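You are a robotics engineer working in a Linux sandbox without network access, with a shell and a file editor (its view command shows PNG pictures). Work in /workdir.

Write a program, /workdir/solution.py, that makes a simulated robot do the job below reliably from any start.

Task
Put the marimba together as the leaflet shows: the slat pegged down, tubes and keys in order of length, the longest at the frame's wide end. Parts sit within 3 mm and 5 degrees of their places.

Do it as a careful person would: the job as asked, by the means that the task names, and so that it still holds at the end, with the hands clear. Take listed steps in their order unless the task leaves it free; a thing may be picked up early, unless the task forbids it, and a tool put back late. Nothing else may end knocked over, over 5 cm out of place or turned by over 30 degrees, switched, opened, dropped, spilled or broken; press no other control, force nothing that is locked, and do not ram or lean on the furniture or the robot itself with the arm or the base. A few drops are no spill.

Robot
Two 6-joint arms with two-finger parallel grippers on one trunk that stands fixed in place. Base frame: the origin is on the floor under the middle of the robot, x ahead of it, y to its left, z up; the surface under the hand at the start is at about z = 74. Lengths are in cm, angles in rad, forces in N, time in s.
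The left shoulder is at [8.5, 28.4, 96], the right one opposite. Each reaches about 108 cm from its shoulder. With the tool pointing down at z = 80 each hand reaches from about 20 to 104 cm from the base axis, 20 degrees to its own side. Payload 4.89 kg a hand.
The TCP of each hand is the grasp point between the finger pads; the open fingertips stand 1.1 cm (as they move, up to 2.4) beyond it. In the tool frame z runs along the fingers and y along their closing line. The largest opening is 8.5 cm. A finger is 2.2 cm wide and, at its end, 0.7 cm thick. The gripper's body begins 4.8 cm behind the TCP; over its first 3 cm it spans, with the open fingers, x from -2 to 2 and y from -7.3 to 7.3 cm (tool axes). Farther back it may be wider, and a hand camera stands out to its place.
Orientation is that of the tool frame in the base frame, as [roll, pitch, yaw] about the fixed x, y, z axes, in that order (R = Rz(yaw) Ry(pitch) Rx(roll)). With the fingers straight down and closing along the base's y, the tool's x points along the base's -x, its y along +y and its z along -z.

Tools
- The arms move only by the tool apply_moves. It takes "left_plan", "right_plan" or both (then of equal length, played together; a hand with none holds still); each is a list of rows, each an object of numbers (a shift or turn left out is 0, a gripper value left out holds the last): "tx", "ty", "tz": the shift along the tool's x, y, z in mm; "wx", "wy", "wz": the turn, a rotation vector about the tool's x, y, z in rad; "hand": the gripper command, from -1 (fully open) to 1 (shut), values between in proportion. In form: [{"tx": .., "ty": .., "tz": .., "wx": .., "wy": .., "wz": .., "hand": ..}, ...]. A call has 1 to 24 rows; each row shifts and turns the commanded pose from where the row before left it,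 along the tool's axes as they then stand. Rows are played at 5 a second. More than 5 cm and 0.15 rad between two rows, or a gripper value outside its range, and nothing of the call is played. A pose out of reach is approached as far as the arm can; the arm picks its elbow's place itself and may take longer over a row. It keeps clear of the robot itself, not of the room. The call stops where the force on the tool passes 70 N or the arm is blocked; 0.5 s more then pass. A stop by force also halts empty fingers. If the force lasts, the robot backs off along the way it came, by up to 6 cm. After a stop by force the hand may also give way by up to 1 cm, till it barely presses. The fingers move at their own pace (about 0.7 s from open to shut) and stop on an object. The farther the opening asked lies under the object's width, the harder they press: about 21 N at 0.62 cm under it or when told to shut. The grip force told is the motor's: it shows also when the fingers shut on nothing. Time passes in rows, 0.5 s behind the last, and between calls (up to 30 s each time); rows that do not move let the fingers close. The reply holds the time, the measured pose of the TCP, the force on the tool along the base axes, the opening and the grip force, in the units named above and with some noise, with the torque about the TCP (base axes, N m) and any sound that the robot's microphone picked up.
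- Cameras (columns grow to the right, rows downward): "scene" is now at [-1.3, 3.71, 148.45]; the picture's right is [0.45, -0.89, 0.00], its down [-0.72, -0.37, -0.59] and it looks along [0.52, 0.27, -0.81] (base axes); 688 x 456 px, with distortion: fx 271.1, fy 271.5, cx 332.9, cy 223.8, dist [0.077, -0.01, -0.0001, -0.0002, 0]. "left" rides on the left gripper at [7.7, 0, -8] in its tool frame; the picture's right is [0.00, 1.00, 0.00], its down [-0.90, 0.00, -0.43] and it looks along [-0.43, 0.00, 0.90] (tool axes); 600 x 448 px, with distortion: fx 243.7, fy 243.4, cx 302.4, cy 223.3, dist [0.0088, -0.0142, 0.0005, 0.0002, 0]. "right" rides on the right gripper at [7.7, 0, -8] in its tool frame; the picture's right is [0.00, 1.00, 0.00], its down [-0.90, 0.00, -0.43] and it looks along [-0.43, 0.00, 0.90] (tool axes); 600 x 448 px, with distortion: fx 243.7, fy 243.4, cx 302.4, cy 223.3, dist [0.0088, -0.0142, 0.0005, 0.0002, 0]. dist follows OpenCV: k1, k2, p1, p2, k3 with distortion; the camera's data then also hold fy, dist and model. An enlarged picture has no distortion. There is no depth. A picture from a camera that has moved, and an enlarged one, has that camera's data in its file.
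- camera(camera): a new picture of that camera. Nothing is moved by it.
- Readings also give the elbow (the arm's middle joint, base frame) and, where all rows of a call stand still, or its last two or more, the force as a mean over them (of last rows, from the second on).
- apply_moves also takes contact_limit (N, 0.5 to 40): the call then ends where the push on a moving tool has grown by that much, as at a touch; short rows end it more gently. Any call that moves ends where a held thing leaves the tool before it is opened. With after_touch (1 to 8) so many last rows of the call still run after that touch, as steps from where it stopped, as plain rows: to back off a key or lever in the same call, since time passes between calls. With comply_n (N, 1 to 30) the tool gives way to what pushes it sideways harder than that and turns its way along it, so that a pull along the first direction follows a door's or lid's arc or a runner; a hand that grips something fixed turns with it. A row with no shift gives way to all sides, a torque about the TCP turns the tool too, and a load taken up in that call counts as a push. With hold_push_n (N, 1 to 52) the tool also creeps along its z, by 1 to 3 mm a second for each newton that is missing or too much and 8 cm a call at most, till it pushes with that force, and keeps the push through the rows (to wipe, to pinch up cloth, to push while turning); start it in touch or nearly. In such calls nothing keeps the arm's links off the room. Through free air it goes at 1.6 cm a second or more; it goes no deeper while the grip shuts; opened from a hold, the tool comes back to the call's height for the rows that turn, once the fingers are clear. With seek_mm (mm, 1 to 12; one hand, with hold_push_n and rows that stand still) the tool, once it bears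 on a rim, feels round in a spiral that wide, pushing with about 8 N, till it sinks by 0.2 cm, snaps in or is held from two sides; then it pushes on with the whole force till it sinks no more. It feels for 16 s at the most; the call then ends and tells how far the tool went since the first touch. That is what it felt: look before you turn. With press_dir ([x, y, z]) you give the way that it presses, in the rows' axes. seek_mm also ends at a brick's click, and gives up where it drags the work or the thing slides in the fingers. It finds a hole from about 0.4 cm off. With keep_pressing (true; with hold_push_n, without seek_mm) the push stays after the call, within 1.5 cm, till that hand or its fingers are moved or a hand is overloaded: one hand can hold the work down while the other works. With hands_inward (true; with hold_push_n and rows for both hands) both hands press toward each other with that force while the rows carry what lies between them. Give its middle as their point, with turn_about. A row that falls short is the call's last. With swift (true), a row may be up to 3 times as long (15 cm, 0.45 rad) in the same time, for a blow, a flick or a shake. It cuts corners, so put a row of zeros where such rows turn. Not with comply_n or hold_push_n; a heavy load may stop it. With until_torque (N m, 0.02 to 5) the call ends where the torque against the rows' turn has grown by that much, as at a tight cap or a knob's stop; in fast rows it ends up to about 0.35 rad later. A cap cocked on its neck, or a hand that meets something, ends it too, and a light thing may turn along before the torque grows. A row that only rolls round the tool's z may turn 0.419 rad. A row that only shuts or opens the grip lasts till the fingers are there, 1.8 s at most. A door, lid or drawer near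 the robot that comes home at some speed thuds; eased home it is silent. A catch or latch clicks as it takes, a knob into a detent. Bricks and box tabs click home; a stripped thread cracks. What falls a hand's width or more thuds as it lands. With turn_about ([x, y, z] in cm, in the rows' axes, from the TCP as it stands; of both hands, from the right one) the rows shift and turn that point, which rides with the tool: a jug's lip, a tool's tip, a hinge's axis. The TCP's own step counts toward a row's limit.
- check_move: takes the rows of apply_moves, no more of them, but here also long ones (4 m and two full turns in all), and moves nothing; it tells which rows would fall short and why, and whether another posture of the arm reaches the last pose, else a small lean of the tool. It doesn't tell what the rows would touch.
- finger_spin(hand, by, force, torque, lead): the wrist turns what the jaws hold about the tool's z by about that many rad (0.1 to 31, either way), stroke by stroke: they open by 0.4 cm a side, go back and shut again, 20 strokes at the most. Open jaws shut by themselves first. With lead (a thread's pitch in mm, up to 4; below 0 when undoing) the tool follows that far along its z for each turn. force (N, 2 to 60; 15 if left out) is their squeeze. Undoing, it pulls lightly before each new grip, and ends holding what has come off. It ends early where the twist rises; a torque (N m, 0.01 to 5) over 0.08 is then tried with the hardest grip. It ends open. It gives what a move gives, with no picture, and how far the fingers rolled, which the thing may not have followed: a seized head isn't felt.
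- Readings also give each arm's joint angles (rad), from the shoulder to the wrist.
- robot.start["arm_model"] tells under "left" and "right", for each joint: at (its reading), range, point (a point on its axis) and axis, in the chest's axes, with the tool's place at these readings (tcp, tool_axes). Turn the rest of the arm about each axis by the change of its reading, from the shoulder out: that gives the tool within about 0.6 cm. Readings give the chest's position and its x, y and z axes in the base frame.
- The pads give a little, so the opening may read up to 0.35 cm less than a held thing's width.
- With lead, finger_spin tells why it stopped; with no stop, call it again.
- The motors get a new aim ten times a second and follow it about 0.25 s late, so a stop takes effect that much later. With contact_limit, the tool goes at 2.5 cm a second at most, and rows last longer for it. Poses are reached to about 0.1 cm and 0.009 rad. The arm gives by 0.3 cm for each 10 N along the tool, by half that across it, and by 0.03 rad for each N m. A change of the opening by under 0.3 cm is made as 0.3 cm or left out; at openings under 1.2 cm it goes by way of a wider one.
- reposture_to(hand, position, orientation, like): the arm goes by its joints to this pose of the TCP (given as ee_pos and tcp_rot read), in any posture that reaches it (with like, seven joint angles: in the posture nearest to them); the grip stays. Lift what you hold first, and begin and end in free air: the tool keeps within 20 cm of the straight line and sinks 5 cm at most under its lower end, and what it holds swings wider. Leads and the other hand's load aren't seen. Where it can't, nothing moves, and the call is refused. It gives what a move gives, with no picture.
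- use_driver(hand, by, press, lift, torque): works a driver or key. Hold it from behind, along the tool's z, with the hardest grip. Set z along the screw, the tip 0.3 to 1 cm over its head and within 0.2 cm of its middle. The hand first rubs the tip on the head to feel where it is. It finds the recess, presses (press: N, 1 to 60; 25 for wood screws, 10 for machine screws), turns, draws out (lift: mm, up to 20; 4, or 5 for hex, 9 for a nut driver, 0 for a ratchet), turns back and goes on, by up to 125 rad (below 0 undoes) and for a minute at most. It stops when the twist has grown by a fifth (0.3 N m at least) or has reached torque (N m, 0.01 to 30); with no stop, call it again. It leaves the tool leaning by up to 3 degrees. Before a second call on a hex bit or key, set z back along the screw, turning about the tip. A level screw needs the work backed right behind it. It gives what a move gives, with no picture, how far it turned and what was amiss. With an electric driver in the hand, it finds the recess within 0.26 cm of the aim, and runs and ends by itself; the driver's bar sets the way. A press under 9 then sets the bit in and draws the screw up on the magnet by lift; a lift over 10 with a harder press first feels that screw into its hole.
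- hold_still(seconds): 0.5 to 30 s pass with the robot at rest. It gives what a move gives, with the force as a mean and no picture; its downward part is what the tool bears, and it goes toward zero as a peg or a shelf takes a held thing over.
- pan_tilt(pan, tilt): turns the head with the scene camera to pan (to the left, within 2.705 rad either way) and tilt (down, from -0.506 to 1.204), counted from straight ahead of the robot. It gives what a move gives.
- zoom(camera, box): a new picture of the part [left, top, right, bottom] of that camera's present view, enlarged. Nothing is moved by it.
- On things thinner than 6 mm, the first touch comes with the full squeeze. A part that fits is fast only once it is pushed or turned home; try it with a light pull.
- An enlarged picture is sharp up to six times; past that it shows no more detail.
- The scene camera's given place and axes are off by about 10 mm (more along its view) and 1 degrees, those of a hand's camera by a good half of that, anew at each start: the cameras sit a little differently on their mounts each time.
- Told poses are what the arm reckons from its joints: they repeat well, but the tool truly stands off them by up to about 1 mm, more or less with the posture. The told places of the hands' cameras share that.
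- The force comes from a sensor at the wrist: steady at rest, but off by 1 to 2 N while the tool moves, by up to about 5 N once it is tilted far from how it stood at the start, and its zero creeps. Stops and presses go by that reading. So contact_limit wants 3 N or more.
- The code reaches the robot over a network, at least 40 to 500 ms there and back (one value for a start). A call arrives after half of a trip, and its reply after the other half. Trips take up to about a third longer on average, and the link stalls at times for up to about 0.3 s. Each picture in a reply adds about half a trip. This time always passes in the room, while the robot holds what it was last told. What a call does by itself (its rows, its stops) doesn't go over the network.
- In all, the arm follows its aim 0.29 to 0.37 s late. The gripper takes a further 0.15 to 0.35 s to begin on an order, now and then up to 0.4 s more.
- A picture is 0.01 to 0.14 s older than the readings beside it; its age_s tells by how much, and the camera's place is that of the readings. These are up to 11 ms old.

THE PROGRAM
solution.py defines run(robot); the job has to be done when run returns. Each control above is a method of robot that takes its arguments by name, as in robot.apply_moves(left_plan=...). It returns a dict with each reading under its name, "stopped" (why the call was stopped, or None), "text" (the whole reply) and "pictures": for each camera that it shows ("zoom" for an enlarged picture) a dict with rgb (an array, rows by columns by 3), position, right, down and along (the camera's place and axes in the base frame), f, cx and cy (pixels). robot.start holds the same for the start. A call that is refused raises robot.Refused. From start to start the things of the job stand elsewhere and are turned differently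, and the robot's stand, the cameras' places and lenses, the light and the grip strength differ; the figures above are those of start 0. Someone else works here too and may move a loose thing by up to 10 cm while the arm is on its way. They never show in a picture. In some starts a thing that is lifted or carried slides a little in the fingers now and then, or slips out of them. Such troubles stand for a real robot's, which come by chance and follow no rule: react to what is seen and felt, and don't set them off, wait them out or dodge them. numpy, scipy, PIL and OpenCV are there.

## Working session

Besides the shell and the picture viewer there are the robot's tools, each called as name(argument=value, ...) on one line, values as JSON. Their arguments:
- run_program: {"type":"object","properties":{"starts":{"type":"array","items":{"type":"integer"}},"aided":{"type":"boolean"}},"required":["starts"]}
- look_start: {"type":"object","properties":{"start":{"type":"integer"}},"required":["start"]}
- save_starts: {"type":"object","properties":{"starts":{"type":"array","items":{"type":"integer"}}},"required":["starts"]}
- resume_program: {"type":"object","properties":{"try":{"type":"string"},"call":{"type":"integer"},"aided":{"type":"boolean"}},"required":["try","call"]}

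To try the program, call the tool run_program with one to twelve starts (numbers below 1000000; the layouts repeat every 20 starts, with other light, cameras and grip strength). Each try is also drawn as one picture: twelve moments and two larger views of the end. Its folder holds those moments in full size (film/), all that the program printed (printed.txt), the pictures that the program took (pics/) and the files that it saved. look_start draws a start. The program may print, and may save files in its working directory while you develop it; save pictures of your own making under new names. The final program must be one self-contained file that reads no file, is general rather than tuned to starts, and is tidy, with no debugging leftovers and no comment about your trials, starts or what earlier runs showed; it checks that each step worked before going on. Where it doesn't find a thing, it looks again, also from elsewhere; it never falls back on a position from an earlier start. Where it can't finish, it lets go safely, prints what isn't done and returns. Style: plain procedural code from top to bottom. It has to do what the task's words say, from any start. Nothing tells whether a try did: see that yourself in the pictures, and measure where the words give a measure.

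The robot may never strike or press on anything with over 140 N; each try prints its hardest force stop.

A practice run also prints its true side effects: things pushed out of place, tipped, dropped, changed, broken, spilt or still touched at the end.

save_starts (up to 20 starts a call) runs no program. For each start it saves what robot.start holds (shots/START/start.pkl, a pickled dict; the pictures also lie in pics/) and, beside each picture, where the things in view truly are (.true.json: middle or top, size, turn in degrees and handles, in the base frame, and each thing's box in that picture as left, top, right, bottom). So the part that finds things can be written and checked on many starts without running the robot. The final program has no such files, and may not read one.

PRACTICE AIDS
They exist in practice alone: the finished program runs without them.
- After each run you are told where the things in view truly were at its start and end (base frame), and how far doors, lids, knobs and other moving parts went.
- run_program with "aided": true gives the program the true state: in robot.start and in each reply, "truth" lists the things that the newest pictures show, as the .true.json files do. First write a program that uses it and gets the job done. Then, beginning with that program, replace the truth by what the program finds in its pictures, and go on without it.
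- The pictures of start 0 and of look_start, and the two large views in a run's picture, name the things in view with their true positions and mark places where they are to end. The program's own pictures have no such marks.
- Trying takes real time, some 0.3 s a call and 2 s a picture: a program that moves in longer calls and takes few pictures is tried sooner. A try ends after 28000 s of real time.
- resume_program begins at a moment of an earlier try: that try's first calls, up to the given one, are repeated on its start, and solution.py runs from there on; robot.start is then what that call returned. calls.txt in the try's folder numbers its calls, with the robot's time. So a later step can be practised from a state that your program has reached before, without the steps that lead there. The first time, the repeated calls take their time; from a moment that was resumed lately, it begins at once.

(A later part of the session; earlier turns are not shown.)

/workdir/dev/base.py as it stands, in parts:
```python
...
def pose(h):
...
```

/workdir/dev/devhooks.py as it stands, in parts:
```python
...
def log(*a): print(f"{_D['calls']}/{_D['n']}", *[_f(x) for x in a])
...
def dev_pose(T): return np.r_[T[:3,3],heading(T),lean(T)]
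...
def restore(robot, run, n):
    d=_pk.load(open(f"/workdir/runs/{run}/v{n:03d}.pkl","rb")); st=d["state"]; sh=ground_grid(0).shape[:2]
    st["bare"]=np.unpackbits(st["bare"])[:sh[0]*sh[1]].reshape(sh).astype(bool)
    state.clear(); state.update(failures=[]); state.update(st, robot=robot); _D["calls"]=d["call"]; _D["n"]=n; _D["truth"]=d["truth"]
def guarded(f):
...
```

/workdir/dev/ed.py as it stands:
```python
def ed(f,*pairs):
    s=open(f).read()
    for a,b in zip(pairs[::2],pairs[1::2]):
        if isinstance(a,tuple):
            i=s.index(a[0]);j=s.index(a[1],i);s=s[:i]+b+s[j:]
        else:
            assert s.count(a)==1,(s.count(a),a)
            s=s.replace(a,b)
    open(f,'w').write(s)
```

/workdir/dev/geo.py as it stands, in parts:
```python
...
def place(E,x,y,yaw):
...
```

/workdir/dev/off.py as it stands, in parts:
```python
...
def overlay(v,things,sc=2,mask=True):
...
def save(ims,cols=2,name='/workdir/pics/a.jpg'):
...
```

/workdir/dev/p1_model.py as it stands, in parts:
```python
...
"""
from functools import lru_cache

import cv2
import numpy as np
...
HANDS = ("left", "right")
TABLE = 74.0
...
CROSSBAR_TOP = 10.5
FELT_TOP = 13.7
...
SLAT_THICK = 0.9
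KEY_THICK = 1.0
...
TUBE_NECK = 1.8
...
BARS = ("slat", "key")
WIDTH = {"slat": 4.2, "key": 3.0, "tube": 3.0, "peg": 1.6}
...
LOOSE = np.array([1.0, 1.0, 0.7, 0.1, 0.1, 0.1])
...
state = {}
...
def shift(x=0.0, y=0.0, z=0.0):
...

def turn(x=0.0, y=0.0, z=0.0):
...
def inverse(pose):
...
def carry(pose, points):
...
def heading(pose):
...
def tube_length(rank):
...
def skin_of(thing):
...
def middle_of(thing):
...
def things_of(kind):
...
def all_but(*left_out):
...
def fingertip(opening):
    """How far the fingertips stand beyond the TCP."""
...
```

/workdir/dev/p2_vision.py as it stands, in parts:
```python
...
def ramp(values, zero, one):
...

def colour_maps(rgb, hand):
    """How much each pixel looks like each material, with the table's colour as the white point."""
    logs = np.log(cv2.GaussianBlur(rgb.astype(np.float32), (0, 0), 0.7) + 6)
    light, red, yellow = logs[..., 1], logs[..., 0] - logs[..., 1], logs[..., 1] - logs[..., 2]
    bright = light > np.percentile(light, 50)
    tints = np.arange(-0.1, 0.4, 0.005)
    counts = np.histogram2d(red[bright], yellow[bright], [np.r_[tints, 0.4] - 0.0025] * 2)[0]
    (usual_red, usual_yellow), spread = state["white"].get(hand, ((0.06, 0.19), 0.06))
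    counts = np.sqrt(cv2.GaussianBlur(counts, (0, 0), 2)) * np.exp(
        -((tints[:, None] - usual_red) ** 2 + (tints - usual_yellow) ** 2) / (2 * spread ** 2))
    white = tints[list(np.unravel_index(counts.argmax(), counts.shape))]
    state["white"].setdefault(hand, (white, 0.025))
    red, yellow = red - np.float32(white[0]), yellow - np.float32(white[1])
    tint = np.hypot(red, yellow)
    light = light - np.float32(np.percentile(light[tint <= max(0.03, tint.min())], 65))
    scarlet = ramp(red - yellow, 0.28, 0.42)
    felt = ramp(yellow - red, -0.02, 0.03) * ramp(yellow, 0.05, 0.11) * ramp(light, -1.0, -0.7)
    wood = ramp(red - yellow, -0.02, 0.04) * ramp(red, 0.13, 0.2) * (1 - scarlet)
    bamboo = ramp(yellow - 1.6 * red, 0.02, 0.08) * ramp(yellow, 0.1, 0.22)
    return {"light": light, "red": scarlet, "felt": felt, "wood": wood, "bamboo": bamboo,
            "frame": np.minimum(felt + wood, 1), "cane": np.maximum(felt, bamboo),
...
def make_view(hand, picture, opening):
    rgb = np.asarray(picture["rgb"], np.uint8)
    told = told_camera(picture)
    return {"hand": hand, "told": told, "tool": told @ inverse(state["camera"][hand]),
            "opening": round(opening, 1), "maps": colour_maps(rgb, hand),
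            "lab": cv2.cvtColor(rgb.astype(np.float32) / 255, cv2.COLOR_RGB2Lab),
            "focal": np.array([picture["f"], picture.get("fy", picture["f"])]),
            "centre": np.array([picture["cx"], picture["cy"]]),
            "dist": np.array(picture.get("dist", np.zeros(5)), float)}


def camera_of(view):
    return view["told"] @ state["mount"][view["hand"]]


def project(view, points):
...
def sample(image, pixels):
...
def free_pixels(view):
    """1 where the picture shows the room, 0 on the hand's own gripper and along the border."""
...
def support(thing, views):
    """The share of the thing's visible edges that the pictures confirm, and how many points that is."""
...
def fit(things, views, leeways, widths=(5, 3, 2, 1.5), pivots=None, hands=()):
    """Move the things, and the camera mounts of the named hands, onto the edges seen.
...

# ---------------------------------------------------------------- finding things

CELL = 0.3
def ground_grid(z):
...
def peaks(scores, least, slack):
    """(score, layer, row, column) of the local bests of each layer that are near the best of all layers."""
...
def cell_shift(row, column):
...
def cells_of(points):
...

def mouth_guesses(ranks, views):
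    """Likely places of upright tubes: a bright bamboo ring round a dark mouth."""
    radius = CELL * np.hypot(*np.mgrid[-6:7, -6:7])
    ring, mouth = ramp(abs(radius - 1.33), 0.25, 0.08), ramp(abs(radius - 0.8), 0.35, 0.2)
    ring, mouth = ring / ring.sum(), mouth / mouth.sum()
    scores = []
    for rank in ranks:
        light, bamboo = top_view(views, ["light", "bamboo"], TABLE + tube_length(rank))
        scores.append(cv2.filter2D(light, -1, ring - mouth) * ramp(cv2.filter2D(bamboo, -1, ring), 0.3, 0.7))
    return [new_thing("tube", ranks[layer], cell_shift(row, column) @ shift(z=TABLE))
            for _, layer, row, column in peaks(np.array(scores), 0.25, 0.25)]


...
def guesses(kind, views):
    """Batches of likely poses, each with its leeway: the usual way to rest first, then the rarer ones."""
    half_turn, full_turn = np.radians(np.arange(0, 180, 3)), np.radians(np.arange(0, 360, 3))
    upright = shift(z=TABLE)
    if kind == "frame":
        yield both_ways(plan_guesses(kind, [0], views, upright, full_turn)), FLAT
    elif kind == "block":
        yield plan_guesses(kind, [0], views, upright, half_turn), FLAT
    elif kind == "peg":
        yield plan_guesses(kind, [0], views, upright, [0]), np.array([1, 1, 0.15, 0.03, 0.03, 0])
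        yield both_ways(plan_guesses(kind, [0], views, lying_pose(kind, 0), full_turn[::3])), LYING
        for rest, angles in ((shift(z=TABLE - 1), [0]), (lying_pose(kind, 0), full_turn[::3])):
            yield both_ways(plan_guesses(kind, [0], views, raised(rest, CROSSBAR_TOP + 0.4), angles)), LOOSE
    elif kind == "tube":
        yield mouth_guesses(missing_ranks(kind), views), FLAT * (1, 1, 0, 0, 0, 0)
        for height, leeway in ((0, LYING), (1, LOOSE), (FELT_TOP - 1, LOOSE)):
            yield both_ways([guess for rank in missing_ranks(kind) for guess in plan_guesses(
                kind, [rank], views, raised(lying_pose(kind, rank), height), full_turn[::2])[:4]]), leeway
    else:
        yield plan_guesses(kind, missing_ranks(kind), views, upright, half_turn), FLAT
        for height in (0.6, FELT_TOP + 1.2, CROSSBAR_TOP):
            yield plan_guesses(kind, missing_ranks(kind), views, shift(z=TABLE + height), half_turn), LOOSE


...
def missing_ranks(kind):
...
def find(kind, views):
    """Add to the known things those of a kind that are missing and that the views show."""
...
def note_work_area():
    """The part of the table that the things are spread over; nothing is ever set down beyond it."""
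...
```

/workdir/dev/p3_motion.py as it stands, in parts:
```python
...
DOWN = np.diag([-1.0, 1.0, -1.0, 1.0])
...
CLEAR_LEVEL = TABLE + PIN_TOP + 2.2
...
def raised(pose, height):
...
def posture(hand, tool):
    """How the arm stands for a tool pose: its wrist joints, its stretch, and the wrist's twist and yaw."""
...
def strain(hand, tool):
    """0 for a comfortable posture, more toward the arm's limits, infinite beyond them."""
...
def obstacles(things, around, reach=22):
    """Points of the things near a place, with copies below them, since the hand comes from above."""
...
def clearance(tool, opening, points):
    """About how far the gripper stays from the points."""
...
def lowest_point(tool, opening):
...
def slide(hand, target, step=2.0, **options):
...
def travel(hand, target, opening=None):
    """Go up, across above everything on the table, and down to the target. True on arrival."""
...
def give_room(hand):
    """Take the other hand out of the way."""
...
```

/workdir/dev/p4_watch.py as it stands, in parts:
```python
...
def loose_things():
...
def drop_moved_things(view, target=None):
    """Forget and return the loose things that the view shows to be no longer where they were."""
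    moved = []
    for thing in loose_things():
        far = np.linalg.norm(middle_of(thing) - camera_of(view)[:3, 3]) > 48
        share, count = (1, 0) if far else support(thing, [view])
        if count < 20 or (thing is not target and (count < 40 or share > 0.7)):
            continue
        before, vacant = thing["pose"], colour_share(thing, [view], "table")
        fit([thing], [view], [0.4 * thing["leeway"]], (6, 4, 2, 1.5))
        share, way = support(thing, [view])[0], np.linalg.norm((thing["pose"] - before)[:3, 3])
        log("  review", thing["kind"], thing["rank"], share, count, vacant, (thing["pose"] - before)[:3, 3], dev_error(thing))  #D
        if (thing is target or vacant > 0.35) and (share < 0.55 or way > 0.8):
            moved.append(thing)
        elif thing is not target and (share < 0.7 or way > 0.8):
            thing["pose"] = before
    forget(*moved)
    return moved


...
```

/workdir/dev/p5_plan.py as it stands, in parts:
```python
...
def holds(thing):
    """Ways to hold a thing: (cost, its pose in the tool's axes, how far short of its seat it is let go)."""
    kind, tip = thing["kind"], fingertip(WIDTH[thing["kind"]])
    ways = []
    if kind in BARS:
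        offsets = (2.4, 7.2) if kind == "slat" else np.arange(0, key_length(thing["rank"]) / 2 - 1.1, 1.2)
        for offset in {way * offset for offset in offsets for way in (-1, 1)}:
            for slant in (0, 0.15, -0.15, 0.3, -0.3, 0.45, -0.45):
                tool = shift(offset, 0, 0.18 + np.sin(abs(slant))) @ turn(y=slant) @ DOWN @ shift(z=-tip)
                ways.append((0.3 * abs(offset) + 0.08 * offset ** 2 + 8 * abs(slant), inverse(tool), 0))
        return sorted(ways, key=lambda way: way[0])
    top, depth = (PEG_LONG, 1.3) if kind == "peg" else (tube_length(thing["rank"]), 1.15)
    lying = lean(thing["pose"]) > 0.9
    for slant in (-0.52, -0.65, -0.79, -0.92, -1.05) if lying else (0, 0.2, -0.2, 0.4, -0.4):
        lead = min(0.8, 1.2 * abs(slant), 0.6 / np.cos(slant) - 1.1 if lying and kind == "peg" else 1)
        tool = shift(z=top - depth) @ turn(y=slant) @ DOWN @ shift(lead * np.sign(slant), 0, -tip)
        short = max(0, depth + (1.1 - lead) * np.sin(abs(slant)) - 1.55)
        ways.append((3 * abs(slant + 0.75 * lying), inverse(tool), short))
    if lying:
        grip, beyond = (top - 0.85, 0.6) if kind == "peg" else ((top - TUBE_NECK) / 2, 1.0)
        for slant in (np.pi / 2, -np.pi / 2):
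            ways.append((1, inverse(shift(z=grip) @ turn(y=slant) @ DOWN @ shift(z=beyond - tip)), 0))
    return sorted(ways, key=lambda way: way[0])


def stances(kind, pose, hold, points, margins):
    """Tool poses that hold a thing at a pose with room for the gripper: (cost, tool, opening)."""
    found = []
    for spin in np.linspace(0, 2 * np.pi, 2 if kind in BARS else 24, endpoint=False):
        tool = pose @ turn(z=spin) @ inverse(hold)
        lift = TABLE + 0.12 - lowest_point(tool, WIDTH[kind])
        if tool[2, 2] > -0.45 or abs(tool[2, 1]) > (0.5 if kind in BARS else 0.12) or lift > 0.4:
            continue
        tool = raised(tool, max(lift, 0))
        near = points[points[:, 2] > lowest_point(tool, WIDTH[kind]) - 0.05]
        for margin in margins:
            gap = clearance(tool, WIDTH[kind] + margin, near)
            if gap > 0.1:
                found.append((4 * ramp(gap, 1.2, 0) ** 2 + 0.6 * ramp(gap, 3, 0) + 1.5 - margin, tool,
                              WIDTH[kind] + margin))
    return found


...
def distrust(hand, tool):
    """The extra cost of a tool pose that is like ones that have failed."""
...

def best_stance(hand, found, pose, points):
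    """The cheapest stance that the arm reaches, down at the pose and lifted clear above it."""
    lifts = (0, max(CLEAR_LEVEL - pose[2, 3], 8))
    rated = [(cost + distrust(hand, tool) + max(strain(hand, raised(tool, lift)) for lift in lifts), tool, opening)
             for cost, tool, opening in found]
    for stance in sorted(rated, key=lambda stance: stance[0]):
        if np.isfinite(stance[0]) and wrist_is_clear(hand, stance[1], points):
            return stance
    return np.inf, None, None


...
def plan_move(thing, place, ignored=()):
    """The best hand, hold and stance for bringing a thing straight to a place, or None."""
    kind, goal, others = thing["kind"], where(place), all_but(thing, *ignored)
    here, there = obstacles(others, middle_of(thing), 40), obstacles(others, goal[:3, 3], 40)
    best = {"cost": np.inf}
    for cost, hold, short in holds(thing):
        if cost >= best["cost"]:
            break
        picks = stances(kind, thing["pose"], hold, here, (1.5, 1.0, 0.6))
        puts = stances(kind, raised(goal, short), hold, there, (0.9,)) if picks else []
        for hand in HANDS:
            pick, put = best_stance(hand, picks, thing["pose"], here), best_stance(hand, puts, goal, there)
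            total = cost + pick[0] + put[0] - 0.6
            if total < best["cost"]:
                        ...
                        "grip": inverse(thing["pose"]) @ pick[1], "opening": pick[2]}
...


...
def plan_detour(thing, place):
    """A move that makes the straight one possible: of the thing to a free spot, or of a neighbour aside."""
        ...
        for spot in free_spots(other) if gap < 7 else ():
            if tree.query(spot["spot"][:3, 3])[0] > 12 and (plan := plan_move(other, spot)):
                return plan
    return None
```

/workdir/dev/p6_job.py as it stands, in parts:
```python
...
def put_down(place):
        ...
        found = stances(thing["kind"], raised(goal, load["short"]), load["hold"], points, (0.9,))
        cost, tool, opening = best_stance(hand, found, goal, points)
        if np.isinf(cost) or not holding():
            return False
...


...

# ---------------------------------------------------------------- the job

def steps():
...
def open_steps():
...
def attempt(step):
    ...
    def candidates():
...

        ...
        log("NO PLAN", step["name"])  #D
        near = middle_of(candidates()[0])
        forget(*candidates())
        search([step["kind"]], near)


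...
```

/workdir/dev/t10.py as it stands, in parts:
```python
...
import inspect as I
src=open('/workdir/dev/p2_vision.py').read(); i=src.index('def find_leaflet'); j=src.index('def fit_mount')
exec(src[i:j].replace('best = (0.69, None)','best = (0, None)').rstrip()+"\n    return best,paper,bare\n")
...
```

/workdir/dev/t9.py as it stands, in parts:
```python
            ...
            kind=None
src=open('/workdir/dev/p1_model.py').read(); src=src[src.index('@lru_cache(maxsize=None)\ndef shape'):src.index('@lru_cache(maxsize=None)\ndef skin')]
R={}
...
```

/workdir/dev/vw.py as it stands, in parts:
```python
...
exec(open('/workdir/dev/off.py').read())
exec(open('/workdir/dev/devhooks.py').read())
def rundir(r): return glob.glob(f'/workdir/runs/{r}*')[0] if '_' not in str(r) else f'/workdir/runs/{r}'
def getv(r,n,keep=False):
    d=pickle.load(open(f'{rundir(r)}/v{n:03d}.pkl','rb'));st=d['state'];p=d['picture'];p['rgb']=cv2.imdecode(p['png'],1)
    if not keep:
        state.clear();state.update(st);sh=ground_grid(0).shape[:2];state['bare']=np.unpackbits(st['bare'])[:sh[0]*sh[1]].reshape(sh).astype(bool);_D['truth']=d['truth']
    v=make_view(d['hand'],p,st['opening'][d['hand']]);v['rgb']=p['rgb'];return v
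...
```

View /workdir/pics/a.jpg

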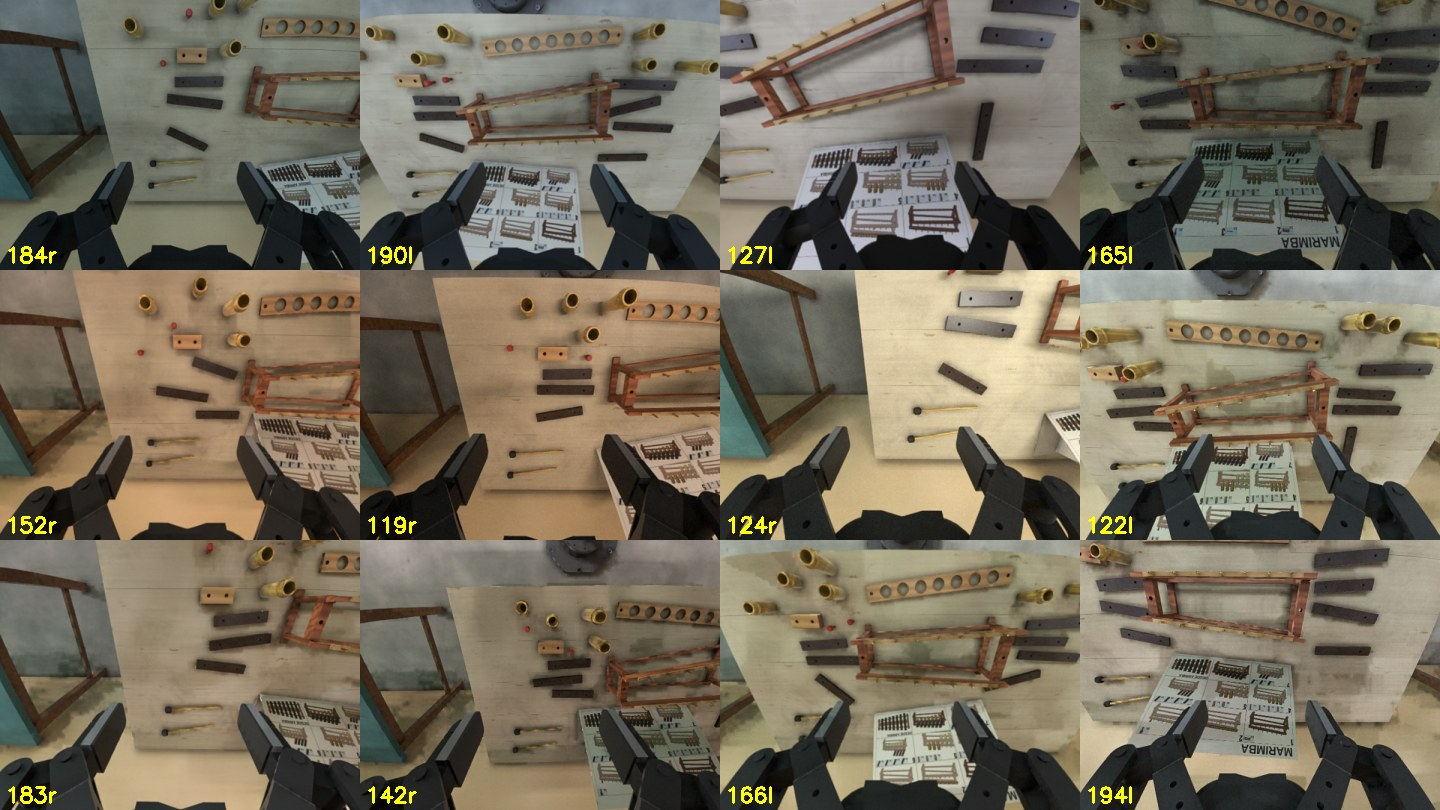

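```bash
cd /workdir/dev; python3 - <<'E'
import sys; sys.argv=['x']
exec(open('vw.py').read())
ims=[]
for r,n in (('021_start49',18),('021_start49',19),('021_start41',55),('021_start50',30)):
    v=getv(r,n); ims.append(overlay(v,[t for t in state['things'] if t['kind']=='slat' and n==19],1.5,False)[60:510,150:800])
save(ims,2)
E
grep -a "slat" ../runs/021_start49/printed.txt | grep -a "found\|review" | head -9 | cut -c1-130
```

```text
3/1   found slat 0 0.93 [28.13 23.05 74.56] 0.01 err[-0.67 0.25 0.16]
34/15   review slat 0 0.92 334 0.00 [-0.02 -0.01 0.00] err[-0.02 -0.07 0.05]
37/16   review slat 0 0.93 256 0.00 [0.04 0.01 0.00] err[0.01 -0.06 0.05]
50/18   found slat 0 0.79 [30.14 22.15 74.45] 0.00 err[-0.06 0.05 -0.55]
52/19   review slat 0 0.49 332 0.00 [0.08 -0.10 0.00] err[0.02 -0.06 -0.55]
57/21   found slat 0 0.81 [30.21 22.17 74.45] 0.00 err[0.01 0.07 -0.55]
59/22   review slat 0 0.49 332 0.00 [-0.02 -0.07 0.00] err[-0.01 0.01 -0.55]
64/24   found slat 0 0.82 [30.21 22.17 74.45] 0.00 err[0.01 0.07 -0.55]
66/25   review slat 0 0.46 332 0.00 [-0.00 -0.10 0.00] err[0.01 -0.02 -0.55]
```

View /workdir/pics/a.jpg

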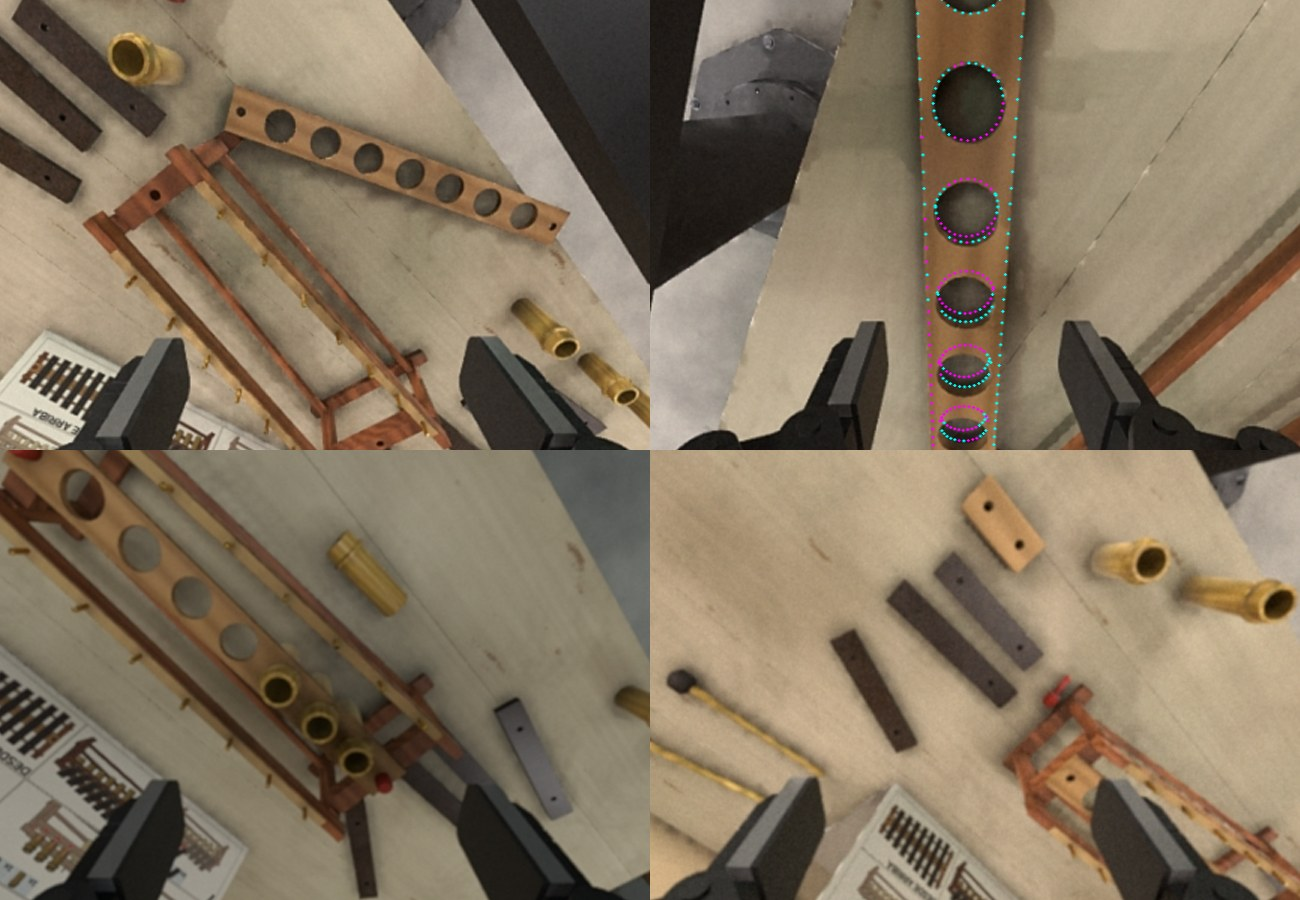

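```bash
cd /workdir/dev; python3 - <<'E'
from ed import ed
ed('p2_vision.py',
('def colour_maps(','''    red, yellow = red - np.float32(white[0])'''),'''def table_tint(view, light, red, yellow):
    """The table's colour in a picture: the commonest tint near the one that the camera first saw on it."""
    if view["hand"] not in state["white"]:
        grid = ground_grid(TABLE)
        pixels = project(view, grid)
        near = (abs(grid[..., :2] - state["centre"][:2]) < (12, 45)).all(2) & (sample(free_pixels(view), pixels) > 0.9)
        seen = sample(np.dstack([light, red, yellow]), pixels)[near]
        state["white"][view["hand"]] = np.median(seen[seen[:, 0] >= np.median(seen[:, 0]), 1:], axis=0)
    usual_red, usual_yellow = state["white"][view["hand"]]
    bright = light >= np.median(light)
    offsets, edges = np.linspace(-0.15, 0.15, 61), np.linspace(-0.1525, 0.1525, 62)
    counts = np.histogram2d(red[bright] - usual_red, yellow[bright] - usual_yellow, [edges, edges])[0]
    counts = np.sqrt(cv2.GaussianBlur(counts, (0, 0), 2) + 0.01) * np.exp(-800 * (offsets[:, None] ** 2 + offsets ** 2))
    return state["white"][view["hand"]] + offsets[list(np.unravel_index(counts.argmax(), counts.shape))]


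def colour_maps(view, rgb):
    """How much each pixel looks like each material, with the table's colour as the white point."""
    logs = np.log(cv2.GaussianBlur(rgb.astype(np.float32), (0, 0), 0.7) + 6)
    light, red, yellow = logs[..., 1], logs[..., 0] - logs[..., 1], logs[..., 1] - logs[..., 2]
    white = table_tint(view, light, red, yellow)
''',
('''    return {"hand": hand, "told": told''','''

def camera_of'''),'''    view = {"hand": hand, "told": told, "tool": told @ inverse(state["camera"][hand]),
            "opening": round(opening, 1), "lab": cv2.cvtColor(rgb.astype(np.float32) / 255, cv2.COLOR_RGB2Lab),
            "focal": np.array([picture["f"], picture.get("fy", picture["f"])]),
            "centre": np.array([picture["cx"], picture["cy"]]),
            "dist": np.array(picture.get("dist", np.zeros(5)), float)}
    view["maps"] = colour_maps(view, rgb)
    return view
''',
'''def mouth_guesses(ranks, views):
    """Likely places of upright tubes: a bright bamboo ring round a dark mouth."""''',
'''def mouth_guesses(ranks, views, height=0.0):
    """Likely places of tubes that are upright at a height: a bright bamboo ring round a dark mouth."""''',
'''["light", "bamboo"], TABLE + tube_length(rank))''','''["light", "bamboo"], TABLE + height + tube_length(rank))''',
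'''cell_shift(row, column) @ shift(z=TABLE))
            for _, layer, row, column in peaks(np.array''','''cell_shift(row, column) @ shift(z=TABLE + height))
            for _, layer, row, column in peaks(np.array''',
'''full_turn[::2])[:4]]), leeway
''','''full_turn[::2])[:4]]), leeway
        for rank in missing_ranks(kind):
            hanging = CROSSBAR_TOP + SLAT_THICK + TUBE_NECK - tube_length(rank)
            yield [guess for height in (KEY_THICK, hanging, CROSSBAR_TOP + 0.5, FELT_TOP)
                   for guess in list(filter(is_new, mouth_guesses([rank], views, height)))[:2]], LOOSE
''',
'''# ---------------------------------------------------------------- finding things
''','''def fit_propped(thing, view):
    """Where a thing fits badly as it is thought to rest, see whether it is propped up on something."""
    resting, share = thing["pose"], support(thing, [view])[0]
    if 0.25 < share < 0.75:
        fit([thing], [view], [0.5 * LOOSE], (10, 6, 4, 2, 1.5))
        if support(thing, [view])[0] > max(share + 0.15, 0.7) and skin_of(thing)[:, 2].min() > TABLE - 0.3:
            thing["leeway"] = LOOSE
        else:
            thing["pose"] = resting


# ---------------------------------------------------------------- finding things
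''')
ed('p4_watch.py',
'''        share, way = support(thing, [view])[0], np.linalg.norm((thing["pose"] - before)[:3, 3])
''','''        if thing is target:
            fit_propped(thing, view)
        share, way = support(thing, [view])[0], np.linalg.norm((thing["pose"] - before)[:2, 3])
''')
ed('p5_plan.py',
('''    if lying:
        grip, beyond''','''    return sorted(ways, key=lambda way: way[0])


def stances'''),'''    if lying:
        grips, beyond = ([top - 0.85], 0.55) if kind == "peg" else ([(top - TUBE_NECK) / 2, 0.9], 1.0)
        for (cost, grip), way, tilt in product(enumerate(grips, 1), (-1, 1), (0, 0.4, -0.4, 0.8, -0.8)):
            tool = (shift(z=grip) @ turn(y=way * (np.pi / 2 - tilt)) @ DOWN
                    @ shift(1.1 * way * np.sin(tilt), 0, beyond - tip))
            ways.append((cost + 4 * abs(tilt), inverse(tool), 0))
''',
'''        lift = TABLE + 0.12 - lowest_point(tool, WIDTH[kind])
        if tool[2, 2] > -0.45 or abs(tool[2, 1]) > (0.5 if kind in BARS else 0.12) or lift > 0.4:
            continue
''','''        roll = abs(tool[2, 1])
        lift = TABLE + 0.12 - lowest_point(tool, WIDTH[kind]) + 0.4 * roll * margins[0]
        if tool[2, 2] > -0.45 or roll > (0.5 if kind in BARS else 0.3) or lift > 0.4:
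            continue
''',
'''                found.append((4 * ramp(gap, 1.2, 0) ** 2 + 0.6 * ramp(gap, 3, 0) + 1.5 - margin, tool,
                              WIDTH[kind] + margin))
''','''                cost = 4 * ramp(gap, 1.2, 0) ** 2 + 0.6 * ramp(gap, 3, 0) + 1.5 - margin + 10 * roll
                found.append((cost, tool, WIDTH[kind] + margin))
''',
('def best_stance(','''    for stance in sorted(rated'''),'''def best_stance(hand, found, pose, points, other_end=None):
    """The cheapest stance that the arm reaches, down at the pose and lifted clear above it.

    Given the tool's pose at the other end of the carry, little turning between the two is preferred.
    """
    def effort(tool):
        turning = 0 if other_end is None else posture(hand, tool)["yaw"] - posture(hand, other_end)["yaw"]
        lifted = raised(tool, max(CLEAR_LEVEL - pose[2, 3], 8))
        return distrust(hand, tool) + max(strain(hand, tool), strain(hand, lifted)) + 0.06 * turning ** 2

    rated = [(cost + effort(tool), tool, opening) for cost, tool, opening in found]
''',
'''            pick, put = best_stance(hand, picks, thing["pose"], here), best_stance(hand, puts, goal, there)
''','''            put = best_stance(hand, puts, goal, there, best_stance(hand, picks, thing["pose"], here)[1])
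            pick = best_stance(hand, picks, thing["pose"], here, put[1])
''',
'''            if tree.query(spot["spot"][:3, 3])[0] > 12 and (plan := plan_move(other, spot)):
                return plan
    return None
''','''            aside = skin_of({**other, "pose": spot["spot"]})
            if tree.query(aside)[0].min() > 10 and (plan := plan_move(other, spot)):
                return plan
    return None


def strokes(thing, points):
    """Straight pushes on a thing as rows of fingertip places, those that bring it most into the open first."""
    own, others = skin_of(thing), cKDTree(points[:, :2])
    found = []
    for angle in heading(thing["pose"]) + np.arange(24) * np.pi / 12:
        axes = shift(*middle_of(thing)) @ turn(z=angle)
        local = carry(inverse(axes), own)
        room = sum(others.query(own[:, :2] + far * axes[:2, 0])[0].min() for far in (2, 4, 6, 8))
        if state["work area"][cells_of(own + 10 * axes[:3, 0])].all():
            for side in np.linspace(local[:, 1].min(), local[:, 1].max(), 7):
                back = local[abs(local[:, 1] - side) < 1.5, 0].min()
                found.append((room - 2 * abs(side), carry(axes, [(back + far, side, 0) for far in range(-2, 9, 2)])))
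    return [places for _, places in sorted(found, key=lambda stroke: -stroke[0])]


def plan_sweep(thing):
    """For a thing that cannot be gripped: the hand and the two ends of a push with shut fingers, or None."""
    own = obstacles([thing], middle_of(thing))
    points = obstacles(all_but(thing), middle_of(thing), 40)
    tools = [turn(z=bearing) @ turn(y=tilt) @ turn(z=spin) @ DOWN @ shift(z=-fingertip(0)) for tilt, bearing, spin
             in product((0.25, 0.6, 0.9), np.arange(12) * np.pi / 6, np.arange(4) * np.pi / 2)]
    tools = [raised(tool, skin_of(thing)[:, 2].min() + 0.25 - lowest_point(tool, 0)) for tool in tools]
    for places, tool, hand in product(strokes(thing, points), tools, HANDS):
        path = [shift(*place[:2]) @ tool for place in places]
        if (clearance(path[0], 0, own) > 0.15 and all(clearance(pose, 0, points) > 0.2 for pose in path)
                and all(np.isfinite(best_stance(hand, [(0, pose, 0)], thing["pose"], points)[0]) for pose in path)):
            return hand, path[0], path[-1]
    return None
''')
ed('p1_model.py','from functools import lru_cache\n','from functools import lru_cache\nfrom itertools import product\n')
ed('p6_job.py',
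'''best_stance(hand, found, goal, points)
        if np.isinf''','''best_stance(hand, found, goal, points, state["aim"][hand])
        if np.isinf''',
'''        near = middle_of(candidates()[0])
''','''        near = middle_of(candidates()[0])
        if stroke := plan_sweep(candidates()[0]):
            sweep(*stroke)
''',
'''# ---------------------------------------------------------------- the job
''','''def sweep(hand, start, end):
    """Push a thing gently along the table with the shut fingers."""
    log("STOP SWEEP", hand, dev_pose(start), dev_pose(end))  #D
    give_room(hand)
    if travel(hand, raised(start, 6), 0):
        slide(hand, start, 0.4, contact_limit=4)
        if state["tool"][hand][2, 3] < start[2, 3] + 0.3:
            slide(hand, end, 0.4, contact_limit=4)
    slide(hand, raised(state["aim"][hand], 8))


# ---------------------------------------------------------------- the job
''',
'''> 10:
            raise''','''> 14:
            raise''')
E
cat > t12.py <<'E'
exec(open('/workdir/dev/vw.py').read())
for r,n in (('021_start41',56),('021_start50',31),('021_start50',43),('017_start14',53),('017_start38',47),('017_start31',27),('021_start40',15),('021_start44',15)):
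    getv(r,n); step=open_steps()[0]
    if 'work area' not in state: note_work_area()
    if not [t for t in loose_things() if (t['kind'],t['rank'])==(step['kind'],step['rank'])]:
        vs=[getv(r,k,True) for k in (n,n+1)]; find(step['kind'],vs)
    th=[t for t in loose_things() if (t['kind'],t['rank'])==(step['kind'],step['rank'])][0]
    t=time.time(); p=plan_move(th,step) or plan_detour(th,step)
    print(r,n,step['name'],p and (p['thing']['kind'],p['hand'],round(p['cost'],1),list(p['place'])[0],dev_pose(p['thing']['pose']@p['grip']),p['hold'][:3,3]),f'{time.time()-t:.0f}s',flush=True)
    if r in('021_start41','021_start50'):
        t=time.time(); s=plan_sweep(th); print('  sweep',middle_of(th),s and (s[0],dev_pose(s[1]@shift(z=2.4)),dev_pose(s[2]@shift(z=2.4))),f'{time.time()-t:.0f}s',flush=True)
v=getv('021_start49',19); print(drop_moved_things(v,things_of('slat')[0]))
E
python3 t12.py
```

```text
Traceback (most recent call last):
  File "/workdir/dev/t12.py", line 3, in <module>
    getv(r,n); step=open_steps()[0]
    ~~~~^^^^^
  File "<string>", line 9, in getv
  File "/workdir/dev/p2_vision.py", line 62, in make_view
    view["maps"] = colour_maps(view, rgb)
                   ~~~~~~~~~~~^^^^^^^^^^^
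  File "/workdir/dev/p2_vision.py", line 27, in colour_maps
    white = table_tint(view, light, red, yellow)
  File "/workdir/dev/p2_vision.py", line 18, in table_tint
    counts = np.histogram2d(red[bright] - usual_red, yellow[bright] - usual_yellow, [edges, edges])[0]
                            ~~~~~~~~~~~~^~~~~~~~~~~
ValueError: operands could not be broadcast together with shapes (134400,) (2,) 
```

```bash
cd /workdir/dev; python3 - <<'E'
from ed import ed
ed('vw.py',"    if not keep:\n","    st['white']={h:(w[0] if isinstance(w,tuple) else w) for h,w in st['white'].items()}\n    if not keep:\n")
ed('devhooks.py','''    state.clear(); state.update(failures''','''    st['white']={h:(w[0] if isinstance(w,tuple) else w) for h,w in st['white'].items()}\n    state.clear(); state.update(failures''')
E
timeout 560 python3 t12.py
```

```text
0/0   found tube 3 0.89 [44.61 25.06 75.64] 1.53 err[-0.09 -0.24 0.04]
021_start41 56 tube 4 ('tube', 'left', np.float64(7.0), 'spot', array([44.52, 19.96, 77.46, -1.49,  0.54]), array([7.52, 0.  , 6.21])) 1s
  sweep [44.61 25.06 75.64] ('left', array([48.49, 21.11, 74.79, -0.52,  0.9 ]), array([38.68, 23.06, 74.79, -0.52,  0.9 ])) 13s
021_start50 31 the peg at the narrow end ('key', 'right', np.float64(1.4), 'spot', array([ 60.58, -13.01,  76.53,   1.6 ,   0.  ]), array([-0.  ,  0.  ,  2.53])) 4s
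  sweep [55.41 -1.22 74.81] ('left', array([59.3 , -0.25, 74.89,  2.09,  0.6 ]), array([49.61, -2.69, 74.89,  2.09,  0.6 ])) 0s
0/0   found peg 0 0.89 [55.39 -1.22 74.80] 1.57 err[-0.01 -0.12 0.00]
021_start50 43 the peg at the narrow end None 3s
  sweep [55.39 -1.22 74.8 ] ('left', array([51.66, -0.  , 74.88,  1.57,  0.6 ]), array([61.24, -2.86, 74.88,  1.57,  0.6 ])) 8s
017_start14 53 tube 4 ('tube', 'left', np.float64(3.5), 'spot', array([37.84, 41.14, 76.96, -0.97,  0.04]), array([3.55, 0.  , 1.35])) 2s
017_start38 47 tube 3 ('tube', 'right', np.float64(1.1), 'spot', array([37.1 , -6.35, 76.96,  0.81,  0.03]), array([4.  , 0.  , 1.35])) 2s
017_start31 27 the peg at the narrow end ('peg', 'right', np.float64(4.5), 'name', array([ 39.86, -31.59,  76.67,   0.25,   0.79]), array([1.81, 0.  , 4.47])) 0s
021_start40 15 the slat ('slat', 'left', np.float64(5.0), 'name', array([34.56, 28.06, 76.4 , -1.44,  0.  ]), array([2.4, 0. , 2.4])) 0s
021_start44 15 the slat ('slat', 'left', np.float64(3.5), 'name', array([36.88, 26.84, 76.4 , -1.55,  0.  ]), array([-2.4,  0. ,  2.4])) 0s
0/0   review slat 0 0.97 332 0.00 [0.02 -0.05 0.54] err[-0.06 -0.01 -0.01]
[]
```

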